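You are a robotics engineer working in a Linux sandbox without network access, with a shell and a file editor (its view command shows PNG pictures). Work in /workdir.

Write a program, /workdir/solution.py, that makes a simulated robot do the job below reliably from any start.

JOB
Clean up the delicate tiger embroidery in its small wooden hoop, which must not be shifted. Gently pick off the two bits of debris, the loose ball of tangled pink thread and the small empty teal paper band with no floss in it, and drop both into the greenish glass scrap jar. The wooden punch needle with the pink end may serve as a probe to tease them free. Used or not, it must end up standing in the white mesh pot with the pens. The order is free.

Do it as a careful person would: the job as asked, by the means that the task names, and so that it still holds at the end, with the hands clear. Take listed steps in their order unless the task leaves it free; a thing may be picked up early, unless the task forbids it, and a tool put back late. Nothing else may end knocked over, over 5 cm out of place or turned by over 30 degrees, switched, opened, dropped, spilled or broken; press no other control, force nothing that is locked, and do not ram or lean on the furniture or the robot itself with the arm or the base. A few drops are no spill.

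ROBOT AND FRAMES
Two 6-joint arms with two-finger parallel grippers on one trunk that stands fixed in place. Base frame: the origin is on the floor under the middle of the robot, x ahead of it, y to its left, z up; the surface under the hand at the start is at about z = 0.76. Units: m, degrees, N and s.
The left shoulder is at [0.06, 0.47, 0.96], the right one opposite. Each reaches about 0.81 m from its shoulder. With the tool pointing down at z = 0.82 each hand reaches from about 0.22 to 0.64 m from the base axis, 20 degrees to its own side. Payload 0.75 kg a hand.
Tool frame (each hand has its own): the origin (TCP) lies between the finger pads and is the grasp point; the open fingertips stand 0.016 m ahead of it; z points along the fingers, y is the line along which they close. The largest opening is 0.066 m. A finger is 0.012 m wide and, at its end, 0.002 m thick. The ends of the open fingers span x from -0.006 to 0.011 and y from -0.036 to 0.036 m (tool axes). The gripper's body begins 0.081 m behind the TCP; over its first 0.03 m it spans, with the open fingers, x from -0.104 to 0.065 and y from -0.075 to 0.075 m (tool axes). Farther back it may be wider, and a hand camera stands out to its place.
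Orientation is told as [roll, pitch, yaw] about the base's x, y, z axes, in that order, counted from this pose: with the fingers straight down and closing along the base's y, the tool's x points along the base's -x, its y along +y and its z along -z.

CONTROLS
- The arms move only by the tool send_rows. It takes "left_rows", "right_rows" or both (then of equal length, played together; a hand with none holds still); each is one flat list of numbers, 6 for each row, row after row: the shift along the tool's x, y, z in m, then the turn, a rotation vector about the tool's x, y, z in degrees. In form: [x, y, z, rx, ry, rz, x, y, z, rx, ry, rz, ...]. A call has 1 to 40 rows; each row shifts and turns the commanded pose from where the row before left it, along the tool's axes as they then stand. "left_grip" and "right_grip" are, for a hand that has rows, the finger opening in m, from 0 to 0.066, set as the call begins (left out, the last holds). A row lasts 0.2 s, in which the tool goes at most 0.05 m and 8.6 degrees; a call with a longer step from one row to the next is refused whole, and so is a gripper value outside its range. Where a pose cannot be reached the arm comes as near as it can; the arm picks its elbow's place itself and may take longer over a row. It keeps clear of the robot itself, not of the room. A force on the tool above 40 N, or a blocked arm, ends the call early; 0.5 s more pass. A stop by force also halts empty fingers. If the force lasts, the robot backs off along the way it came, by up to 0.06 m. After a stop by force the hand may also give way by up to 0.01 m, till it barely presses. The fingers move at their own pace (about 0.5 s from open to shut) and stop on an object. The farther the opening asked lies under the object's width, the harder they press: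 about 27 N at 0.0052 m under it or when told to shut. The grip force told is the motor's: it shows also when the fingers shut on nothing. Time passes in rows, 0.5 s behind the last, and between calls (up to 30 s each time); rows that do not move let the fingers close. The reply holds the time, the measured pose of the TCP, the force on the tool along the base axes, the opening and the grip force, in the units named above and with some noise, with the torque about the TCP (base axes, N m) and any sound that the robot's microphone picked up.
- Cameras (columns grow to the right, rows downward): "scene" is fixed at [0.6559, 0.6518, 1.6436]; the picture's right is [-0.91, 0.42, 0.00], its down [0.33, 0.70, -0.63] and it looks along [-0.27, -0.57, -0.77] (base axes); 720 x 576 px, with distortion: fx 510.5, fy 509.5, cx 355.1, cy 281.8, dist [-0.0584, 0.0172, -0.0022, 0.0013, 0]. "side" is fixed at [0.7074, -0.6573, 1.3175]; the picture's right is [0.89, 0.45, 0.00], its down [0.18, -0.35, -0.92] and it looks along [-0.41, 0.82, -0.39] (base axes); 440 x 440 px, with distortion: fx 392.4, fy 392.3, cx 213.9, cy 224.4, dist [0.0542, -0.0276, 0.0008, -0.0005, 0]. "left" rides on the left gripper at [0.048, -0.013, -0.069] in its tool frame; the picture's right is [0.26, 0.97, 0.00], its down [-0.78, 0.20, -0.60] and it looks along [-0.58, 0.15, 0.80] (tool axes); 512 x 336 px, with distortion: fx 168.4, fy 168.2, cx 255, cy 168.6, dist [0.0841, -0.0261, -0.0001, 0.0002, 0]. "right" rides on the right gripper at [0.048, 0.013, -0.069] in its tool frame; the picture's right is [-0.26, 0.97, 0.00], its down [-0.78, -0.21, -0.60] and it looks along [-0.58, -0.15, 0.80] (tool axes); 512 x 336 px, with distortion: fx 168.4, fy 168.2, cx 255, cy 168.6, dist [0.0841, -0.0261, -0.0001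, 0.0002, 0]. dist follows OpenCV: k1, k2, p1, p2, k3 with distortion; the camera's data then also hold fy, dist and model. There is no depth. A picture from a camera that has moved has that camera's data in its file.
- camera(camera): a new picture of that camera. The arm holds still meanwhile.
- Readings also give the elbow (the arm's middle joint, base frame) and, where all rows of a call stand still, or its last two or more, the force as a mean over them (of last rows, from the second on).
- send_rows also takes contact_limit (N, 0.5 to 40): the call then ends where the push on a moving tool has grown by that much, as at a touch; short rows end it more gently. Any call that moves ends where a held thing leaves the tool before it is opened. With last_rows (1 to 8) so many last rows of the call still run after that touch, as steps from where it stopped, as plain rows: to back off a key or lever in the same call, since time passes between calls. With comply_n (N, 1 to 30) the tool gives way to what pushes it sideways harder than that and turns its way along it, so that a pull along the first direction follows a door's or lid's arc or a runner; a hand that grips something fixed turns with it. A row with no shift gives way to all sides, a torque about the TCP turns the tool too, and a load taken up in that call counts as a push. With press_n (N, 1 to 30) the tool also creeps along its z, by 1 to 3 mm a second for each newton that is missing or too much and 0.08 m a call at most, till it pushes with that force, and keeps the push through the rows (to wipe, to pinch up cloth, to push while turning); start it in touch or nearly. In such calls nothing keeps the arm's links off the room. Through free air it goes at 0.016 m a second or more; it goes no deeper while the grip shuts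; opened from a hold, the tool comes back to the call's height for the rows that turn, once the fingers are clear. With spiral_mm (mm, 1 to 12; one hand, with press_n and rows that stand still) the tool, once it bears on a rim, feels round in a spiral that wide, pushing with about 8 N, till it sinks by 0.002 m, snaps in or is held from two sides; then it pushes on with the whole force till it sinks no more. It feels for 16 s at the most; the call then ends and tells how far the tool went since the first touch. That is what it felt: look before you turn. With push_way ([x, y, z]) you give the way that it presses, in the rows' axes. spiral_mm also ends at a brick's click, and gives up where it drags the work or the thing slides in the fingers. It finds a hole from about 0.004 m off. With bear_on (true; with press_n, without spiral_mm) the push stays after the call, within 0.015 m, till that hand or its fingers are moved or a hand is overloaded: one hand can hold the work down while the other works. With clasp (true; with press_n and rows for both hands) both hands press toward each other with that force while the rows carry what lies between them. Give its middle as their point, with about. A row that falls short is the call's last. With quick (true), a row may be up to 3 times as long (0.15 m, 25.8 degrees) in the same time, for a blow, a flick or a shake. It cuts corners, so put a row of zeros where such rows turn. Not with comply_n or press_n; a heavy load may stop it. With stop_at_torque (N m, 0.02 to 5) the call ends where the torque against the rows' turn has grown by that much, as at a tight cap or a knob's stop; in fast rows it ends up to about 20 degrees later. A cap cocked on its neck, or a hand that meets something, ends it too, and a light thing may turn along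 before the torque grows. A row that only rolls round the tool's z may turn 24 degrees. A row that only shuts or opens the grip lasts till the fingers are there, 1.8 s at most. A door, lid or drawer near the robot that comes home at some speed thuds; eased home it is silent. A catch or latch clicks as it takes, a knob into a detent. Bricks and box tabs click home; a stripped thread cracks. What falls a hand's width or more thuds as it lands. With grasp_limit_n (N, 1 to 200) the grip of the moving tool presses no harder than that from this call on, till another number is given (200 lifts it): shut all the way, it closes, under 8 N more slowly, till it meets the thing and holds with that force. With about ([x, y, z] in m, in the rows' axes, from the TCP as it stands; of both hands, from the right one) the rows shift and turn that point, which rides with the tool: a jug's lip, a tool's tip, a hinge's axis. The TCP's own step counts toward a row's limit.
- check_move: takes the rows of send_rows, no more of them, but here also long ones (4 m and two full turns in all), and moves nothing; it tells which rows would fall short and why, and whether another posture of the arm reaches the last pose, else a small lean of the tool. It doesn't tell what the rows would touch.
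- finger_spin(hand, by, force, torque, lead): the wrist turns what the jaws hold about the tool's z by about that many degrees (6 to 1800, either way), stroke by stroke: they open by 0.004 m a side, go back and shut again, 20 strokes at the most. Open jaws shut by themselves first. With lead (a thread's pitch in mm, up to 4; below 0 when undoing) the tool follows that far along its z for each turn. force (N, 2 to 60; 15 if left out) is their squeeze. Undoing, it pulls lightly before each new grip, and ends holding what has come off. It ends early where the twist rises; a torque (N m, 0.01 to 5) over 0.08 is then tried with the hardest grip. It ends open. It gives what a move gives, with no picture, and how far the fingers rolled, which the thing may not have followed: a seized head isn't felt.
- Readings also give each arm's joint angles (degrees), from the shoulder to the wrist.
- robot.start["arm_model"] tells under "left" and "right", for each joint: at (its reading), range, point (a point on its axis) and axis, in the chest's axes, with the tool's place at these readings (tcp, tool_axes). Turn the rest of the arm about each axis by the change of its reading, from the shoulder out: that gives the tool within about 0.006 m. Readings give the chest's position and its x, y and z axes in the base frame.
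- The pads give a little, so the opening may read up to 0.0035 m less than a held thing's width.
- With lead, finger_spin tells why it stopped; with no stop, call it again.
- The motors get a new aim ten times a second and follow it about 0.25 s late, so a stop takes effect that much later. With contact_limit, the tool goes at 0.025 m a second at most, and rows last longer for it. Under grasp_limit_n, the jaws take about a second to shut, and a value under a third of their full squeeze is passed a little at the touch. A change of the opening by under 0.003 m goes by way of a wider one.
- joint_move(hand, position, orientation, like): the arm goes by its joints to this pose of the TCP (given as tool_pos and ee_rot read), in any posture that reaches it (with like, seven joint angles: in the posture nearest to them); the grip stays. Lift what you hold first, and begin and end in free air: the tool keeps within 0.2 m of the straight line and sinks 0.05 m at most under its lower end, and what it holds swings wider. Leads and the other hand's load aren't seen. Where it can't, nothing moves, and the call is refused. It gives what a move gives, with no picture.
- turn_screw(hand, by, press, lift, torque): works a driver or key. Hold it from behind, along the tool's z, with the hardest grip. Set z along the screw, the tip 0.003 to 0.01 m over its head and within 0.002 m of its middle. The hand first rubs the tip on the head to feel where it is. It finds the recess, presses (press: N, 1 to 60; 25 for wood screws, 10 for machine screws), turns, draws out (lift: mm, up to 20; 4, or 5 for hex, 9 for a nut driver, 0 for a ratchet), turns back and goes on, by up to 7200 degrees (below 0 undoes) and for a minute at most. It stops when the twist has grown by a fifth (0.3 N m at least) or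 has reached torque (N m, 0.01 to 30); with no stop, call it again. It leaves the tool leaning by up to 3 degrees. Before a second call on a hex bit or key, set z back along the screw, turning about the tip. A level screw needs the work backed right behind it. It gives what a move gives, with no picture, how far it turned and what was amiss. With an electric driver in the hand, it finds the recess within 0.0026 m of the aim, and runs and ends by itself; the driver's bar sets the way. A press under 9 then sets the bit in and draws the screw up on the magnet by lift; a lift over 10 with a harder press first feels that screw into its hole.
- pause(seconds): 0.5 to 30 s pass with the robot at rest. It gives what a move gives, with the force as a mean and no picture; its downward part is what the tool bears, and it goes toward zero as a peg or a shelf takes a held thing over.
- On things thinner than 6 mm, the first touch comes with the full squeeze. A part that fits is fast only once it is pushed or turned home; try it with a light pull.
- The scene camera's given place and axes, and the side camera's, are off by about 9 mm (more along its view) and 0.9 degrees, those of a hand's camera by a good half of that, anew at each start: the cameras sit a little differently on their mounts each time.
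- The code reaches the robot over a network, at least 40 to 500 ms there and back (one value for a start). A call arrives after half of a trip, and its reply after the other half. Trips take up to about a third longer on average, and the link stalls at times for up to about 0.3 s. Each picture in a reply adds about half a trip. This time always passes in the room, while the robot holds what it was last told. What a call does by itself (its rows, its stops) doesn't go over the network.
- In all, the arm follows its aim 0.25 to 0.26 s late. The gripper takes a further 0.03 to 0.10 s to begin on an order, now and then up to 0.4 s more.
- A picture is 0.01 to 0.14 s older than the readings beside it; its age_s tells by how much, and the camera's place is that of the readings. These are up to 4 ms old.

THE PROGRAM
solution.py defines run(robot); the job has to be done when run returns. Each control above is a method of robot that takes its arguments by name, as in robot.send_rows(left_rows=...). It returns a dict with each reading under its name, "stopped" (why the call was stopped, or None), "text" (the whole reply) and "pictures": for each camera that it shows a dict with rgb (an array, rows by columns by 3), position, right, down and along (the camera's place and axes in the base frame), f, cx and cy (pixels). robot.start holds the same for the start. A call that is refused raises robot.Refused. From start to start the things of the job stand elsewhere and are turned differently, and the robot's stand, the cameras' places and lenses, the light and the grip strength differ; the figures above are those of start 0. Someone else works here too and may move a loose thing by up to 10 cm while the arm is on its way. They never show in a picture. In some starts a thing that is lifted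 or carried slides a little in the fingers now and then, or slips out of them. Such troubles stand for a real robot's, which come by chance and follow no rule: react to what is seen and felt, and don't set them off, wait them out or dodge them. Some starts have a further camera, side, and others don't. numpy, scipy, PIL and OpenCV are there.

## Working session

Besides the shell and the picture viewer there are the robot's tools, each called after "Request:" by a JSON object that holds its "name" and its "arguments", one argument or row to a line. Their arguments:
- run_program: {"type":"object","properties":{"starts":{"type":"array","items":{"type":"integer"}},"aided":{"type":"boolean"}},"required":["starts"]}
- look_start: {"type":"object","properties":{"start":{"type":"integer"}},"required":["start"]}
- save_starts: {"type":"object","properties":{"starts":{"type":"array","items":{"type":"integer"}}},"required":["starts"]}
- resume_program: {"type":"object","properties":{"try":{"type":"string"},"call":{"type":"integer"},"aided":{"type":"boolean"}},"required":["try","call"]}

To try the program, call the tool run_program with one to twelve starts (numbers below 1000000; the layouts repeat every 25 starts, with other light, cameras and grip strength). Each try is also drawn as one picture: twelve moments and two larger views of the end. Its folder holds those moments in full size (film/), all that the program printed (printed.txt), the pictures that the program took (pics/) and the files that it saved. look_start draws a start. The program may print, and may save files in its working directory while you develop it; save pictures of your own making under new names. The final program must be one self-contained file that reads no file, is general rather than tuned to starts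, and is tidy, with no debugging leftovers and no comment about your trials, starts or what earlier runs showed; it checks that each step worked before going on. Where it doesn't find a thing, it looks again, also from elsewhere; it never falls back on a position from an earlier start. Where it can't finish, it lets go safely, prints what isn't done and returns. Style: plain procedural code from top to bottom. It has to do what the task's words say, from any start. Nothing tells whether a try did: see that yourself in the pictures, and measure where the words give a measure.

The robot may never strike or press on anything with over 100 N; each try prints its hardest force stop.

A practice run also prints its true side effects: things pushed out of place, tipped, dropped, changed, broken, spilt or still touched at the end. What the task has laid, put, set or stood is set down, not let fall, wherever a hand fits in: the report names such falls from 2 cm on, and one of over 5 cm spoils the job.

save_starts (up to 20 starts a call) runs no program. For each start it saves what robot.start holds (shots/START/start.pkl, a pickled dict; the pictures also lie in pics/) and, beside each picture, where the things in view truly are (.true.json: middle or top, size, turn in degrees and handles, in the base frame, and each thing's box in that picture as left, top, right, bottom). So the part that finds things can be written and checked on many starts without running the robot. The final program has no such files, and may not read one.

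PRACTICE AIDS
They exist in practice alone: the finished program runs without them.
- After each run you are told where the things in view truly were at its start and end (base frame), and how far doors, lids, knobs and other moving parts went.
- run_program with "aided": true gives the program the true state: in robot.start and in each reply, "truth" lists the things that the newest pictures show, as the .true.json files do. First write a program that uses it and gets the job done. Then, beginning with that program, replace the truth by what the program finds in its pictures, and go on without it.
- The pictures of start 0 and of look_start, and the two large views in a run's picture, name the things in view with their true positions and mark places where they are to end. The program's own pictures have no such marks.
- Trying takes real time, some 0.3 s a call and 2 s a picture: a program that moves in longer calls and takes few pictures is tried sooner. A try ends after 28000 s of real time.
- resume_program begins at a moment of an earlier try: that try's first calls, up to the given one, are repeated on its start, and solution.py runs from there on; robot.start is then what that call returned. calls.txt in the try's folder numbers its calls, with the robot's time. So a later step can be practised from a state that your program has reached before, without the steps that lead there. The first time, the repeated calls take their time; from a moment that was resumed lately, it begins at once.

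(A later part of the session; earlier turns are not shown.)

View /workdir/out/a.png

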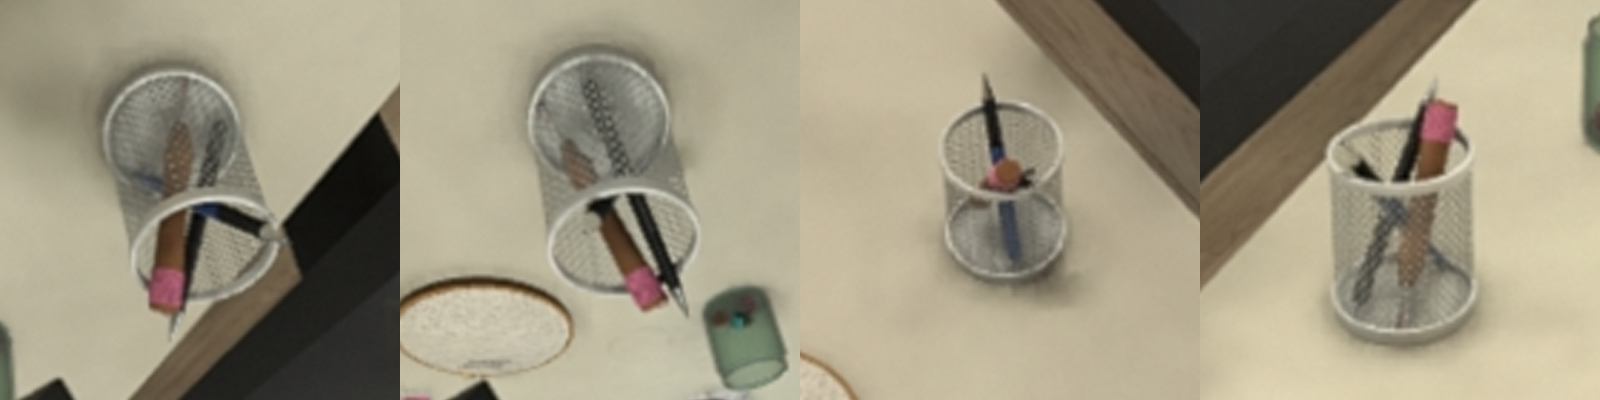

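Request:
{"name": "run_program", "arguments": {
  "starts": [1101,2303,3504,4707,5909,7010,8212,9413,10615,11816,13018,14219],
  "aided": false
}}

```text
start 1101: the program ran to its end; ended at 399 s after 212 calls; force stops 0; side effects: none; picture: runs/051_start1101/film.png
truly, at the start (base frame, m): thread tangle middle [0.654, 0.37, 0.781], turned 67.0 degrees; scrap jar middle [0.275, 0.168, 0.803], turned 87.0 degrees; empty skein band middle [0.646, 0.329, 0.775], turned -90.0 degrees; punch needle middle [0.414, 0.02, 0.769], turned -90.0 degrees; pen pot middle [0.35, -0.1, 0.809], turned -90.0 degrees; tiger embroidery hoop middle [0.664, 0.351, 0.767], turned -90.0 degrees; pen middle [0.343, -0.09, 0.823], turned 71.0 degrees; pen middle [0.35, -0.107, 0.823], turned -109.0 degrees; thread tangle middle [0.26, 0.16, 0.772], turned 87.0 degrees; thread tangle middle [0.276, 0.185, 0.772], turned 87.0 degrees; floss cone middle [0.565, -0.22, 0.824], turned -90.0 degrees; practice hoop middle [0.59, -0.048, 0.765], turned -70.0 degrees
truly, at the end (base frame, m): thread tangle middle [0.292, 0.157, 0.775], turned 14.0 degrees; scrap jar middle [0.275, 0.168, 0.803], turned 87.0 degrees; empty skein band middle [0.283, 0.168, 0.77], turned -125.0 degrees; punch needle middle [0.37, -0.111, 0.827], turned -101.0 degrees; pen pot middle [0.35, -0.1, 0.809], turned -90.0 degrees; tiger embroidery hoop middle [0.663, 0.351, 0.767], turned -90.0 degrees; winder crank middle [0.534, -0.43, 0.823], turned to 0.0 degrees (shut 0.0, open 360.0); winder chuck middle [0.565, -0.33, 0.806], turned to 0.0 degrees (shut 0.0, open 360.0); thread tangle middle [0.276, 0.186, 0.772], turned 87.0 degrees; floss cone middle [0.565, -0.22, 0.824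], turned -90.0 degrees; thread tangle middle [0.259, 0.16, 0.772], turned 87.0 degrees; pen middle [0.35, -0.107, 0.823], turned -109.0 degrees; pen middle [0.343, -0.09, 0.823], turned 71.0 degrees; parked thread middle [0.645, 0.399, 0.773]; linen cloth middle [0.636, 0.384, 0.764]
truly, parts that move: winder crank turns from 0 (shut) to 360 (open) degrees: 0 at the start, 0 to 0 on the way, 0 at the end; winder chuck turns from 0 (shut) to 360 (open) degrees: 0 at the start, 0 to 0 on the way, 0 at the end; hoop thumb screw turns from -360 (shut) to 360 (open) degrees: -0 at the start, -0 to -0 on the way, 0 at the end; practice hoop screw turns from -360 (shut) to 0 (open) degrees: 0 at the start, 0 to 0 on the way, 0 at the end
Done.

start 2303: the program ran to its end; ended at 364 s after 206 calls; force stops 0; side effects: none; picture: runs/051_start2303/film.png
truly, at the start (base frame, m): thread tangle middle [0.654, 0.37, 0.781], turned 67.0 degrees; scrap jar middle [0.367, 0.117, 0.803], turned -32.0 degrees; empty skein band middle [0.646, 0.329, 0.775], turned -90.0 degrees; punch needle middle [0.414, 0.02, 0.769], turned -90.0 degrees; pen pot middle [0.35, -0.1, 0.809], turned -90.0 degrees; tiger embroidery hoop middle [0.664, 0.351, 0.767], turned -90.0 degrees; pen middle [0.343, -0.09, 0.823], turned 71.0 degrees; pen middle [0.35, -0.107, 0.823], turned -109.0 degrees; thread tangle middle [0.382, 0.108, 0.772], turned -32.0 degrees; thread tangle middle [0.367, 0.134, 0.772], turned -32.0 degrees; practice hoop middle [0.59, -0.048, 0.765], turned -70.0 degrees; floss cone middle [0.565, -0.22, 0.824], turned -90.0 degrees
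truly, at the end (base frame, m): thread tangle middle [0.351, 0.106, 0.775], turned -174.0 degrees; scrap jar middle [0.367, 0.117, 0.803], turned -32.0 degrees; empty skein band middle [0.37, 0.118, 0.781], turned -158.0 degrees; punch needle middle [0.369, -0.113, 0.827], turned -111.0 degrees; pen pot middle [0.35, -0.1, 0.809], turned -90.0 degrees; tiger embroidery hoop middle [0.663, 0.351, 0.767], turned -90.0 degrees; winder crank middle [0.534, -0.43, 0.823], turned to 0.0 degrees (shut 0.0, open 360.0); winder chuck middle [0.565, -0.33, 0.806], turned to 0.0 degrees (shut 0.0, open 360.0); floss cone middle [0.565, -0.22, 0.824], turned -90.0 degrees; pen middle [0.35, -0.107, 0.823], turned -109.0 degrees; parked thread middle [0.644, 0.398, 0.773]; linen cloth middle [0.635, 0.384, 0.764]; pen middle [0.343, -0.09, 0.823], turned 71.0 degrees; thread tangle middle [0.367, 0.134, 0.772], turned -32.0 degrees
truly, parts that move: winder crank turns from 0 (shut) to 360 (open) degrees: 0 at the start, 0 to 0 on the way, 0 at the end; winder chuck turns from 0 (shut) to 360 (open) degrees: 0 at the start, 0 to 0 on the way, 0 at the end; hoop thumb screw turns from -360 (shut) to 360 (open) degrees: -0 at the start, -0 to -0 on the way, 0 at the end; practice hoop screw turns from -360 (shut) to 0 (open) degrees: 0 at the start, 0 to 0 on the way, 0 at the end
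Done.

start 3504: the program ran to its end; ended at 325 s after 200 calls; force stops 0; side effects: none; picture: runs/051_start3504/film.png
truly, at the start (base frame, m): thread tangle middle [0.654, 0.37, 0.781], turned 67.0 degrees; scrap jar middle [0.434, 0.245, 0.803], turned 135.0 degrees; empty skein band middle [0.646, 0.329, 0.775], turned -90.0 degrees; punch needle middle [0.414, 0.02, 0.769], turned -90.0 degrees; pen pot middle [0.35, -0.1, 0.809], turned -90.0 degrees; tiger embroidery hoop middle [0.664, 0.351, 0.767], turned -90.0 degrees; pen middle [0.343, -0.09, 0.823], turned 71.0 degrees; pen middle [0.35, -0.107, 0.823], turned -109.0 degrees; thread tangle middle [0.422, 0.257, 0.772], turned 135.0 degrees; thread tangle middle [0.43, 0.228, 0.772], turned 135.0 degrees; practice hoop middle [0.59, -0.048, 0.765], turned -70.0 degrees; floss cone middle [0.565, -0.22, 0.824], turned -90.0 degrees; parked thread middle [0.645, 0.398, 0.773]; linen cloth middle [0.636, 0.384, 0.764]
truly, at the end (base frame, m): thread tangle middle [0.453, 0.243, 0.775], turned 44.0 degrees; scrap jar middle [0.434, 0.245, 0.803], turned 135.0 degrees; empty skein band middle [0.436, 0.249, 0.778], turned -138.0 degrees; punch needle middle [0.371, -0.111, 0.827], turned -105.0 degrees; pen pot middle [0.35, -0.1, 0.809], turned -90.0 degrees; tiger embroidery hoop middle [0.664, 0.351, 0.766], turned -90.0 degrees; winder crank middle [0.534, -0.43, 0.823], turned to 0.0 degrees (shut 0.0, open 360.0); thread tangle middle [0.421, 0.258, 0.772], turned 138.0 degrees; winder chuck middle [0.565, -0.33, 0.806], turned to 0.0 degrees (shut 0.0, open 360.0); thread tangle middle [0.43, 0.228, 0.772], turned 135.0 degrees; parked thread middle [0.604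, 0.368, 0.771]; floss cone middle [0.565, -0.22, 0.824], turned -90.0 degrees; pen middle [0.35, -0.107, 0.823], turned -109.0 degrees; parked thread middle [0.642, 0.395, 0.773]; parked thread middle [0.646, 0.399, 0.773]; pen middle [0.343, -0.09, 0.823], turned 71.0 degrees
truly, parts that move: winder crank turns from 0 (shut) to 360 (open) degrees: 0 at the start, 0 to 0 on the way, 0 at the end; winder chuck turns from 0 (shut) to 360 (open) degrees: 0 at the start, 0 to 0 on the way, 0 at the end; hoop thumb screw turns from -360 (shut) to 360 (open) degrees: -0 at the start, -0 to -0 on the way, 0 at the end; practice hoop screw turns from -360 (shut) to 0 (open) degrees: 0 at the start, 0 to 0 on the way, 0 at the end
Done.

start 4707: the program ran to its end; ended at 313 s after 198 calls; force stops 0; side effects: none; picture: runs/051_start4707/film.png
truly, at the start (base frame, m): thread tangle middle [0.654, 0.37, 0.781], turned 67.0 degrees; scrap jar middle [0.423, 0.27, 0.803], turned -100.0 degrees; empty skein band middle [0.646, 0.33, 0.775], turned -90.0 degrees; punch needle middle [0.414, 0.02, 0.769], turned -90.0 degrees; pen pot middle [0.35, -0.1, 0.809], turned -90.0 degrees; tiger embroidery hoop middle [0.664, 0.352, 0.767], turned -90.0 degrees; pen middle [0.343, -0.09, 0.823], turned 71.0 degrees; pen middle [0.35, -0.107, 0.823], turned -109.0 degrees; thread tangle middle [0.42, 0.253, 0.772], turned -100.0 degrees; thread tangle middle [0.439, 0.276, 0.772], turned -100.0 degrees; practice hoop middle [0.59, -0.048, 0.765], turned -70.0 degrees; floss cone middle [0.565, -0.22, 0.824], turned -90.0 degrees
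truly, at the end (base frame, m): thread tangle middle [0.411, 0.288, 0.776], turned 0.0 degrees; scrap jar middle [0.423, 0.27, 0.803], turned -100.0 degrees; empty skein band middle [0.416, 0.274, 0.77], turned -137.0 degrees; punch needle middle [0.371, -0.112, 0.827], turned -109.0 degrees; pen pot middle [0.35, -0.1, 0.809], turned -90.0 degrees; tiger embroidery hoop middle [0.664, 0.352, 0.767], turned -90.0 degrees; winder crank middle [0.534, -0.43, 0.823], turned to 0.0 degrees (shut 0.0, open 360.0); thread tangle middle [0.441, 0.276, 0.772], turned -92.0 degrees; thread tangle middle [0.42, 0.251, 0.772], turned -104.0 degrees; winder chuck middle [0.565, -0.33, 0.806], turned to 0.0 degrees (shut 0.0, open 360.0); floss cone middle [0.565, -0.22, 0.824], turned -90.0 degrees; pen middle [0.35, -0.107, 0.823], turned -109.0 degrees; parked thread middle [0.645, 0.399, 0.773]; linen cloth middle [0.636, 0.384, 0.764]; pen middle [0.343, -0.09, 0.823], turned 71.0 degrees
truly, parts that move: winder crank turns from 0 (shut) to 360 (open) degrees: 0 at the start, 0 to 0 on the way, 0 at the end; winder chuck turns from 0 (shut) to 360 (open) degrees: 0 at the start, 0 to 0 on the way, 0 at the end; hoop thumb screw turns from -360 (shut) to 360 (open) degrees: -0 at the start, -0 to -0 on the way, -0 at the end; practice hoop screw turns from -360 (shut) to 0 (open) degrees: 0 at the start, 0 to 0 on the way, 0 at the end
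Done.

start 5909: the program ran to its end; ended at 426 s after 212 calls; force stops 0; side effects: none; picture: runs/051_start5909/film.png
truly, at the start (base frame, m): thread tangle middle [0.654, 0.37, 0.781], turned 67.0 degrees; scrap jar middle [0.394, 0.164, 0.803], turned 82.0 degrees; empty skein band middle [0.646, 0.33, 0.775], turned -90.0 degrees; punch needle middle [0.414, 0.02, 0.769], turned -90.0 degrees; pen pot middle [0.35, -0.1, 0.809], turned -90.0 degrees; tiger embroidery hoop middle [0.664, 0.352, 0.767], turned -90.0 degrees; pen middle [0.343, -0.09, 0.823], turned 71.0 degrees; pen middle [0.35, -0.107, 0.823], turned -109.0 degrees; thread tangle middle [0.378, 0.158, 0.772], turned 82.0 degrees; thread tangle middle [0.396, 0.181, 0.772], turned 82.0 degrees; floss cone middle [0.565, -0.22, 0.824], turned -90.0 degrees; practice hoop middle [0.59, -0.048, 0.765], turned -70.0 degrees
truly, at the end (base frame, m): thread tangle middle [0.411, 0.162, 0.775], turned 80.0 degrees; scrap jar middle [0.394, 0.164, 0.803], turned 82.0 degrees; empty skein band middle [0.393, 0.162, 0.783], turned -153.0 degrees; punch needle middle [0.371, -0.112, 0.827], turned -116.0 degrees; pen pot middle [0.35, -0.1, 0.809], turned -90.0 degrees; tiger embroidery hoop middle [0.664, 0.352, 0.767], turned -90.0 degrees; winder crank middle [0.534, -0.43, 0.823], turned to 0.0 degrees (shut 0.0, open 360.0); winder chuck middle [0.565, -0.33, 0.806], turned to 0.0 degrees (shut 0.0, open 360.0); thread tangle middle [0.396, 0.181, 0.772], turned 82.0 degrees; floss cone middle [0.565, -0.22, 0.824], turned -90.0 degrees; thread tangle middle [0.378, 0.158, 0.772], turned 82.0 degrees; pen middle [0.35, -0.107, 0.823], turned -109.0 degrees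; parked thread middle [0.645, 0.399, 0.773]; linen cloth middle [0.636, 0.384, 0.764]; pen middle [0.343, -0.09, 0.823], turned 71.0 degrees
truly, parts that move: winder crank turns from 0 (shut) to 360 (open) degrees: 0 at the start, 0 to 0 on the way, 0 at the end; winder chuck turns from 0 (shut) to 360 (open) degrees: 0 at the start, 0 to 0 on the way, 0 at the end; hoop thumb screw turns from -360 (shut) to 360 (open) degrees: -0 at the start, -0 to -0 on the way, 0 at the end; practice hoop screw turns from -360 (shut) to 0 (open) degrees: 0 at the start, 0 to 0 on the way, 0 at the end
Done.

start 7010: the program ran to its end; ended at 356 s after 204 calls; force stops 0; side effects: none; picture: runs/051_start7010/film.png
truly, at the start (base frame, m): thread tangle middle [0.654, 0.37, 0.781], turned 67.0 degrees; scrap jar middle [0.468, 0.221, 0.803], turned 10.0 degrees; empty skein band middle [0.646, 0.33, 0.775], turned -90.0 degrees; punch needle middle [0.414, 0.02, 0.769], turned -90.0 degrees; pen pot middle [0.35, -0.1, 0.809], turned -90.0 degrees; tiger embroidery hoop middle [0.664, 0.352, 0.767], turned -90.0 degrees; pen middle [0.343, -0.09, 0.823], turned 71.0 degrees; pen middle [0.35, -0.107, 0.823], turned -109.0 degrees; thread tangle middle [0.457, 0.234, 0.772], turned 10.0 degrees; thread tangle middle [0.485, 0.224, 0.772], turned 10.0 degrees; practice hoop middle [0.59, -0.048, 0.765], turned -70.0 degrees; floss cone middle [0.565, -0.22, 0.824], turned -90.0 degrees; linen cloth middle [0.636, 0.384, 0.764]; parked thread middle [0.645, 0.399, 0.773]
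truly, at the end (base frame, m): thread tangle middle [0.462, 0.201, 0.776], turned -137.0 degrees; scrap jar middle [0.468, 0.221, 0.803], turned 10.0 degrees; empty skein band middle [0.463, 0.216, 0.774], turned -157.0 degrees; punch needle middle [0.37, -0.112, 0.827], turned -119.0 degrees; pen pot middle [0.35, -0.1, 0.809], turned -90.0 degrees; tiger embroidery hoop middle [0.664, 0.352, 0.767], turned -90.0 degrees; winder crank middle [0.534, -0.43, 0.823], turned to 0.0 degrees (shut 0.0, open 360.0); winder chuck middle [0.565, -0.33, 0.806], turned to 0.0 degrees (shut 0.0, open 360.0); thread tangle middle [0.457, 0.234, 0.772], turned 11.0 degrees; thread tangle middle [0.485, 0.224, 0.772], turned 10.0 degrees; floss cone middle [0.565, -0.22, 0.824], turned -90.0 degrees; pen middle [0.35, -0.107, 0.823], turned -109.0 degrees; parked thread middle [0.643, 0.398, 0.774]; linen cloth middle [0.636, 0.384, 0.764]; pen middle [0.343, -0.09, 0.823], turned 71.0 degrees
truly, parts that move: winder crank turns from 0 (shut) to 360 (open) degrees: 0 at the start, 0 to 0 on the way, 0 at the end; winder chuck turns from 0 (shut) to 360 (open) degrees: 0 at the start, 0 to 0 on the way, 0 at the end; hoop thumb screw turns from -360 (shut) to 360 (open) degrees: -0 at the start, -0 to -0 on the way, 0 at the end; practice hoop screw turns from -360 (shut) to 0 (open) degrees: 0 at the start, 0 to 0 on the way, 0 at the end
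Done.

start 8212: the program ran to its end; ended at 324 s after 195 calls; force stops 0; side effects: none; picture: runs/051_start8212/film.png
truly, at the start (base frame, m): thread tangle middle [0.654, 0.37, 0.781], turned 67.0 degrees; scrap jar middle [0.336, 0.198, 0.803], turned -56.0 degrees; empty skein band middle [0.646, 0.33, 0.775], turned -90.0 degrees; punch needle middle [0.414, 0.02, 0.769], turned -90.0 degrees; pen pot middle [0.35, -0.1, 0.809], turned -90.0 degrees; tiger embroidery hoop middle [0.664, 0.352, 0.767], turned -90.0 degrees; pen middle [0.343, -0.09, 0.823], turned 71.0 degrees; pen middle [0.35, -0.107, 0.823], turned -109.0 degrees; thread tangle middle [0.346, 0.184, 0.772], turned -56.0 degrees; thread tangle middle [0.343, 0.213, 0.772], turned -56.0 degrees; floss cone middle [0.565, -0.22, 0.824], turned -90.0 degrees; practice hoop middle [0.59, -0.048, 0.765], turned -70.0 degrees
truly, at the end (base frame, m): thread tangle middle [0.322, 0.186, 0.772], turned 175.0 degrees; scrap jar middle [0.336, 0.198, 0.803], turned -56.0 degrees; empty skein band middle [0.337, 0.201, 0.783], turned -150.0 degrees; punch needle middle [0.37, -0.112, 0.827], turned -104.0 degrees; pen pot middle [0.35, -0.1, 0.809], turned -90.0 degrees; tiger embroidery hoop middle [0.664, 0.352, 0.767], turned -90.0 degrees; winder crank middle [0.534, -0.43, 0.823], turned to 0.0 degrees (shut 0.0, open 360.0); winder chuck middle [0.565, -0.33, 0.806], turned to 0.0 degrees (shut 0.0, open 360.0); thread tangle middle [0.343, 0.213, 0.772], turned -56.0 degrees; thread tangle middle [0.347, 0.184, 0.772], turned -57.0 degrees; floss cone middle [0.565, -0.22, 0.824], turned -90.0 degrees; pen middle [0.35, -0.107, 0.823], turned -109.0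 degrees; parked thread middle [0.642, 0.396, 0.773]; parked thread middle [0.647, 0.404, 0.773]; pen middle [0.343, -0.09, 0.823], turned 71.0 degrees; linen cloth middle [0.636, 0.384, 0.764]
truly, parts that move: winder crank turns from 0 (shut) to 360 (open) degrees: 0 at the start, 0 to 0 on the way, 0 at the end; winder chuck turns from 0 (shut) to 360 (open) degrees: 0 at the start, 0 to 0 on the way, 0 at the end; hoop thumb screw turns from -360 (shut) to 360 (open) degrees: -0 at the start, -0 to -0 on the way, -0 at the end; practice hoop screw turns from -360 (shut) to 0 (open) degrees: 0 at the start, 0 to 0 on the way, 0 at the end
Done.

start 9413: the program ran to its end; ended at 381 s after 225 calls; force stops 0; side effects: none; picture: runs/051_start9413/film.png
truly, at the start (base frame, m): thread tangle middle [0.654, 0.37, 0.781], turned 67.0 degrees; scrap jar middle [0.293, 0.147, 0.803], turned -151.0 degrees; empty skein band middle [0.646, 0.329, 0.775], turned -90.0 degrees; punch needle middle [0.414, 0.02, 0.769], turned -90.0 degrees; pen pot middle [0.35, -0.1, 0.809], turned -90.0 degrees; tiger embroidery hoop middle [0.664, 0.351, 0.767], turned -90.0 degrees; pen middle [0.343, -0.09, 0.823], turned 71.0 degrees; pen middle [0.35, -0.107, 0.823], turned -109.0 degrees; thread tangle middle [0.308, 0.138, 0.772], turned -151.0 degrees; thread tangle middle [0.278, 0.139, 0.772], turned -151.0 degrees; practice hoop middle [0.59, -0.048, 0.765], turned -70.0 degrees; floss cone middle [0.565, -0.22, 0.824], turned -90.0 degrees
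truly, at the end (base frame, m): thread tangle middle [0.306, 0.162, 0.776], turned -165.0 degrees; scrap jar middle [0.293, 0.147, 0.803], turned -151.0 degrees; empty skein band middle [0.292, 0.145, 0.776], turned -130.0 degrees; punch needle middle [0.37, -0.113, 0.827], turned -125.0 degrees; pen pot middle [0.35, -0.1, 0.809], turned -90.0 degrees; tiger embroidery hoop middle [0.664, 0.351, 0.767], turned -90.0 degrees; winder crank middle [0.534, -0.43, 0.823], turned to 0.0 degrees (shut 0.0, open 360.0); winder chuck middle [0.565, -0.33, 0.806], turned to 0.0 degrees (shut 0.0, open 360.0); floss cone middle [0.565, -0.22, 0.824], turned -90.0 degrees; pen middle [0.35, -0.107, 0.823], turned -109.0 degrees; parked thread middle [0.646, 0.398, 0.773]; thread tangle middle [0.309, 0.137, 0.772], turned -151.0 degrees; pen middle [0.343, -0.09, 0.823], turned 71.0 degrees; thread tangle middle [0.278, 0.139, 0.772], turned -151.0 degrees; linen cloth middle [0.636, 0.384, 0.764]
truly, parts that move: winder crank turns from 0 (shut) to 360 (open) degrees: 0 at the start, 0 to 0 on the way, 0 at the end; winder chuck turns from 0 (shut) to 360 (open) degrees: 0 at the start, 0 to 0 on the way, 0 at the end; hoop thumb screw turns from -360 (shut) to 360 (open) degrees: -0 at the start, -0 to -0 on the way, 0 at the end; practice hoop screw turns from -360 (shut) to 0 (open) degrees: 0 at the start, 0 to 0 on the way, 0 at the end
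Done.

start 10615: the program ran to its end; ended at 336 s after 196 calls; force stops 0; side effects: none; picture: runs/051_start10615/film.png
truly, at the start (base frame, m): thread tangle middle [0.654, 0.37, 0.781], turned 67.0 degrees; scrap jar middle [0.428, 0.284, 0.803], turned -120.0 degrees; empty skein band middle [0.646, 0.329, 0.775], turned -90.0 degrees; punch needle middle [0.414, 0.02, 0.769], turned -90.0 degrees; pen pot middle [0.35, -0.1, 0.809], turned -90.0 degrees; tiger embroidery hoop middle [0.664, 0.351, 0.767], turned -90.0 degrees; pen middle [0.343, -0.09, 0.823], turned 71.0 degrees; pen middle [0.35, -0.107, 0.823], turned -109.0 degrees; thread tangle middle [0.42, 0.269, 0.772], turned -120.0 degrees; thread tangle middle [0.445, 0.284, 0.772], turned -120.0 degrees; floss cone middle [0.565, -0.22, 0.824], turned -90.0 degrees; practice hoop middle [0.59, -0.048, 0.765], turned -70.0 degrees
truly, at the end (base frame, m): thread tangle middle [0.423, 0.305, 0.776], turned -132.0 degrees; scrap jar middle [0.428, 0.284, 0.803], turned -120.0 degrees; empty skein band middle [0.429, 0.286, 0.783], turned -137.0 degrees; punch needle middle [0.371, -0.113, 0.828], turned -110.0 degrees; pen pot middle [0.35, -0.1, 0.809], turned -90.0 degrees; tiger embroidery hoop middle [0.664, 0.351, 0.767], turned -90.0 degrees; winder crank middle [0.534, -0.43, 0.823], turned to 0.0 degrees (shut 0.0, open 360.0); thread tangle middle [0.42, 0.269, 0.772], turned -120.0 degrees; thread tangle middle [0.445, 0.284, 0.772], turned -120.0 degrees; winder chuck middle [0.565, -0.33, 0.806], turned to 0.0 degrees (shut 0.0, open 360.0); floss cone middle [0.565, -0.22, 0.824], turned -90.0 degrees; pen middle [0.35, -0.107, 0.823], turned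 -109.0 degrees; parked thread middle [0.645, 0.398, 0.773]; linen cloth middle [0.636, 0.384, 0.764]; pen middle [0.343, -0.09, 0.823], turned 71.0 degrees
truly, parts that move: winder crank turns from 0 (shut) to 360 (open) degrees: 0 at the start, 0 to 0 on the way, 0 at the end; winder chuck turns from 0 (shut) to 360 (open) degrees: 0 at the start, 0 to 0 on the way, 0 at the end; hoop thumb screw turns from -360 (shut) to 360 (open) degrees: -0 at the start, -0 to -0 on the way, 0 at the end; practice hoop screw turns from -360 (shut) to 0 (open) degrees: 0 at the start, 0 to 0 on the way, 0 at the end
Done.

start 11816: the program ran to its end; ended at 337 s after 202 calls; force stops 0; side effects: none; picture: runs/051_start11816/film.png
truly, at the start (base frame, m): thread tangle middle [0.654, 0.37, 0.781], turned 67.0 degrees; scrap jar middle [0.441, 0.267, 0.803], turned 20.0 degrees; empty skein band middle [0.646, 0.329, 0.775], turned -90.0 degrees; punch needle middle [0.414, 0.02, 0.769], turned -90.0 degrees; pen pot middle [0.35, -0.1, 0.809], turned -90.0 degrees; tiger embroidery hoop middle [0.664, 0.351, 0.767], turned -90.0 degrees; pen middle [0.343, -0.09, 0.823], turned 71.0 degrees; pen middle [0.35, -0.107, 0.823], turned -109.0 degrees; practice hoop middle [0.59, -0.048, 0.765], turned -70.0 degrees; floss cone middle [0.565, -0.22, 0.824], turned -90.0 degrees; thread tangle middle [0.428, 0.278, 0.772], turned 20.0 degrees; thread tangle middle [0.457, 0.273, 0.772], turned 20.0 degrees
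truly, at the end (base frame, m): thread tangle middle [0.444, 0.247, 0.775], turned -117.0 degrees; scrap jar middle [0.441, 0.267, 0.803], turned 20.0 degrees; empty skein band middle [0.438, 0.265, 0.775], turned -140.0 degrees; punch needle middle [0.371, -0.113, 0.827], turned -104.0 degrees; pen pot middle [0.35, -0.1, 0.809], turned -90.0 degrees; tiger embroidery hoop middle [0.664, 0.351, 0.767], turned -90.0 degrees; winder crank middle [0.534, -0.43, 0.823], turned to 0.0 degrees (shut 0.0, open 360.0); thread tangle middle [0.428, 0.278, 0.772], turned 20.0 degrees; thread tangle middle [0.459, 0.273, 0.772], turned 20.0 degrees; winder chuck middle [0.565, -0.33, 0.806], turned to 0.0 degrees (shut 0.0, open 360.0); floss cone middle [0.565, -0.22, 0.824], turned -90.0 degrees; pen middle [0.35, -0.107, 0.823], turned -109.0 degrees; linen cloth middle [0.636, 0.384, 0.764]; pen middle [0.343, -0.09, 0.823], turned 71.0 degrees
truly, parts that move: winder crank turns from 0 (shut) to 360 (open) degrees: 0 at the start, 0 to 0 on the way, 0 at the end; winder chuck turns from 0 (shut) to 360 (open) degrees: 0 at the start, 0 to 0 on the way, 0 at the end; hoop thumb screw turns from -360 (shut) to 360 (open) degrees: -0 at the start, -0 to -0 on the way, 0 at the end; practice hoop screw turns from -360 (shut) to 0 (open) degrees: 0 at the start, 0 to 0 on the way, 0 at the end
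Done.

start 13018: the program ran to its end; ended at 381 s after 208 calls; force stops 0; side effects: none; picture: runs/051_start13018/film.png
truly, at the start (base frame, m): thread tangle middle [0.654, 0.37, 0.781], turned 67.0 degrees; scrap jar middle [0.344, 0.211, 0.803], turned -110.0 degrees; empty skein band middle [0.646, 0.329, 0.775], turned -90.0 degrees; punch needle middle [0.414, 0.02, 0.769], turned -90.0 degrees; pen pot middle [0.35, -0.1, 0.809], turned -90.0 degrees; tiger embroidery hoop middle [0.664, 0.351, 0.767], turned -90.0 degrees; pen middle [0.343, -0.09, 0.823], turned 71.0 degrees; pen middle [0.35, -0.107, 0.823], turned -109.0 degrees; thread tangle middle [0.338, 0.195, 0.772], turned -110.0 degrees; thread tangle middle [0.361, 0.214, 0.772], turned -110.0 degrees; practice hoop middle [0.59, -0.048, 0.765], turned -70.0 degrees; floss cone middle [0.565, -0.22, 0.824], turned -90.0 degrees
truly, at the end (base frame, m): thread tangle middle [0.327, 0.223, 0.776], turned 91.0 degrees; scrap jar middle [0.344, 0.211, 0.803], turned -110.0 degrees; empty skein band middle [0.343, 0.22, 0.769], turned -109.0 degrees; punch needle middle [0.371, -0.108, 0.827], turned -100.0 degrees; pen pot middle [0.35, -0.1, 0.809], turned -90.0 degrees; tiger embroidery hoop middle [0.664, 0.351, 0.767], turned -90.0 degrees; winder crank middle [0.534, -0.43, 0.823], turned to 0.0 degrees (shut 0.0, open 360.0); winder chuck middle [0.565, -0.33, 0.806], turned to 0.0 degrees (shut 0.0, open 360.0); thread tangle middle [0.362, 0.214, 0.772], turned -110.0 degrees; thread tangle middle [0.338, 0.194, 0.772], turned -113.0 degrees; floss cone middle [0.565, -0.22, 0.824], turned -90.0 degrees; pen middle [0.35, -0.107, 0.823], turned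 -109.0 degrees; parked thread middle [0.64, 0.4, 0.775]; pen middle [0.343, -0.09, 0.823], turned 71.0 degrees; parked thread middle [0.646, 0.395, 0.773]; linen cloth middle [0.636, 0.384, 0.764]
truly, parts that move: winder crank turns from 0 (shut) to 360 (open) degrees: 0 at the start, 0 to 0 on the way, 0 at the end; winder chuck turns from 0 (shut) to 360 (open) degrees: 0 at the start, 0 to 0 on the way, 0 at the end; hoop thumb screw turns from -360 (shut) to 360 (open) degrees: -0 at the start, -0 to -0 on the way, 0 at the end; practice hoop screw turns from -360 (shut) to 0 (open) degrees: 0 at the start, 0 to 0 on the way, 0 at the end
Done.

start 14219: the program ran to its end; ended at 350 s after 223 calls; force stops 0; side effects: none; picture: runs/051_start14219/film.png
truly, at the start (base frame, m): thread tangle middle [0.654, 0.37, 0.781], turned 67.0 degrees; scrap jar middle [0.262, 0.146, 0.803], turned 8.0 degrees; empty skein band middle [0.646, 0.33, 0.775], turned -90.0 degrees; punch needle middle [0.414, 0.02, 0.769], turned -90.0 degrees; pen pot middle [0.35, -0.1, 0.809], turned -90.0 degrees; tiger embroidery hoop middle [0.664, 0.352, 0.767], turned -90.0 degrees; pen middle [0.343, -0.09, 0.823], turned 71.0 degrees; pen middle [0.35, -0.107, 0.823], turned -109.0 degrees; thread tangle middle [0.279, 0.148, 0.772], turned 8.0 degrees; thread tangle middle [0.252, 0.159, 0.772], turned 8.0 degrees; linen cloth middle [0.636, 0.384, 0.764]; practice hoop middle [0.59, -0.048, 0.765], turned -70.0 degrees; floss cone middle [0.565, -0.22, 0.824], turned -90.0 degrees; hoop thumb screw middle [0.721, 0.376, 0.769], turned to -0.0 degrees (shut -360.0, open 360.0); butter floss skein middle [0.692, 0.504, 0.766], turned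 -90.0 degrees
truly, at the end (base frame, m): thread tangle middle [0.253, 0.127, 0.775], turned -142.0 degrees; scrap jar middle [0.262, 0.146, 0.803], turned 8.0 degrees; empty skein band middle [0.261, 0.148, 0.78], turned -160.0 degrees; punch needle middle [0.373, -0.107, 0.828], turned -101.0 degrees; pen pot middle [0.35, -0.1, 0.809], turned -90.0 degrees; tiger embroidery hoop middle [0.664, 0.352, 0.767], turned -90.0 degrees; winder crank middle [0.534, -0.43, 0.823], turned to 0.0 degrees (shut 0.0, open 360.0); floss cone middle [0.565, -0.22, 0.824], turned -90.0 degrees; thread tangle middle [0.251, 0.16, 0.772], turned 8.0 degrees; thread tangle middle [0.28, 0.148, 0.772], turned 8.0 degrees; parked thread middle [0.639, 0.387, 0.773]; pen middle [0.35, -0.107, 0.823], turned -109.0 degrees; parked thread middle [0.646, 0.399, 0.773]; linen cloth middle [0.636, 0.384, 0.764]; pen middle [0.343, -0.09, 0.823], turned 71.0 degrees
truly, parts that move: hoop thumb screw turns from -360 (shut) to 360 (open) degrees: -0 at the start, -0 to -0 on the way, 0 at the end; winder crank turns from 0 (shut) to 360 (open) degrees: 0 at the start, 0 to 0 on the way, 0 at the end; winder chuck turns from 0 (shut) to 360 (open) degrees: 0 at the start, 0 to 0 on the way, 0 at the end; practice hoop screw turns from -360 (shut) to 0 (open) degrees: 0 at the start, 0 to 0 on the way, 0 at the end
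Done.
```

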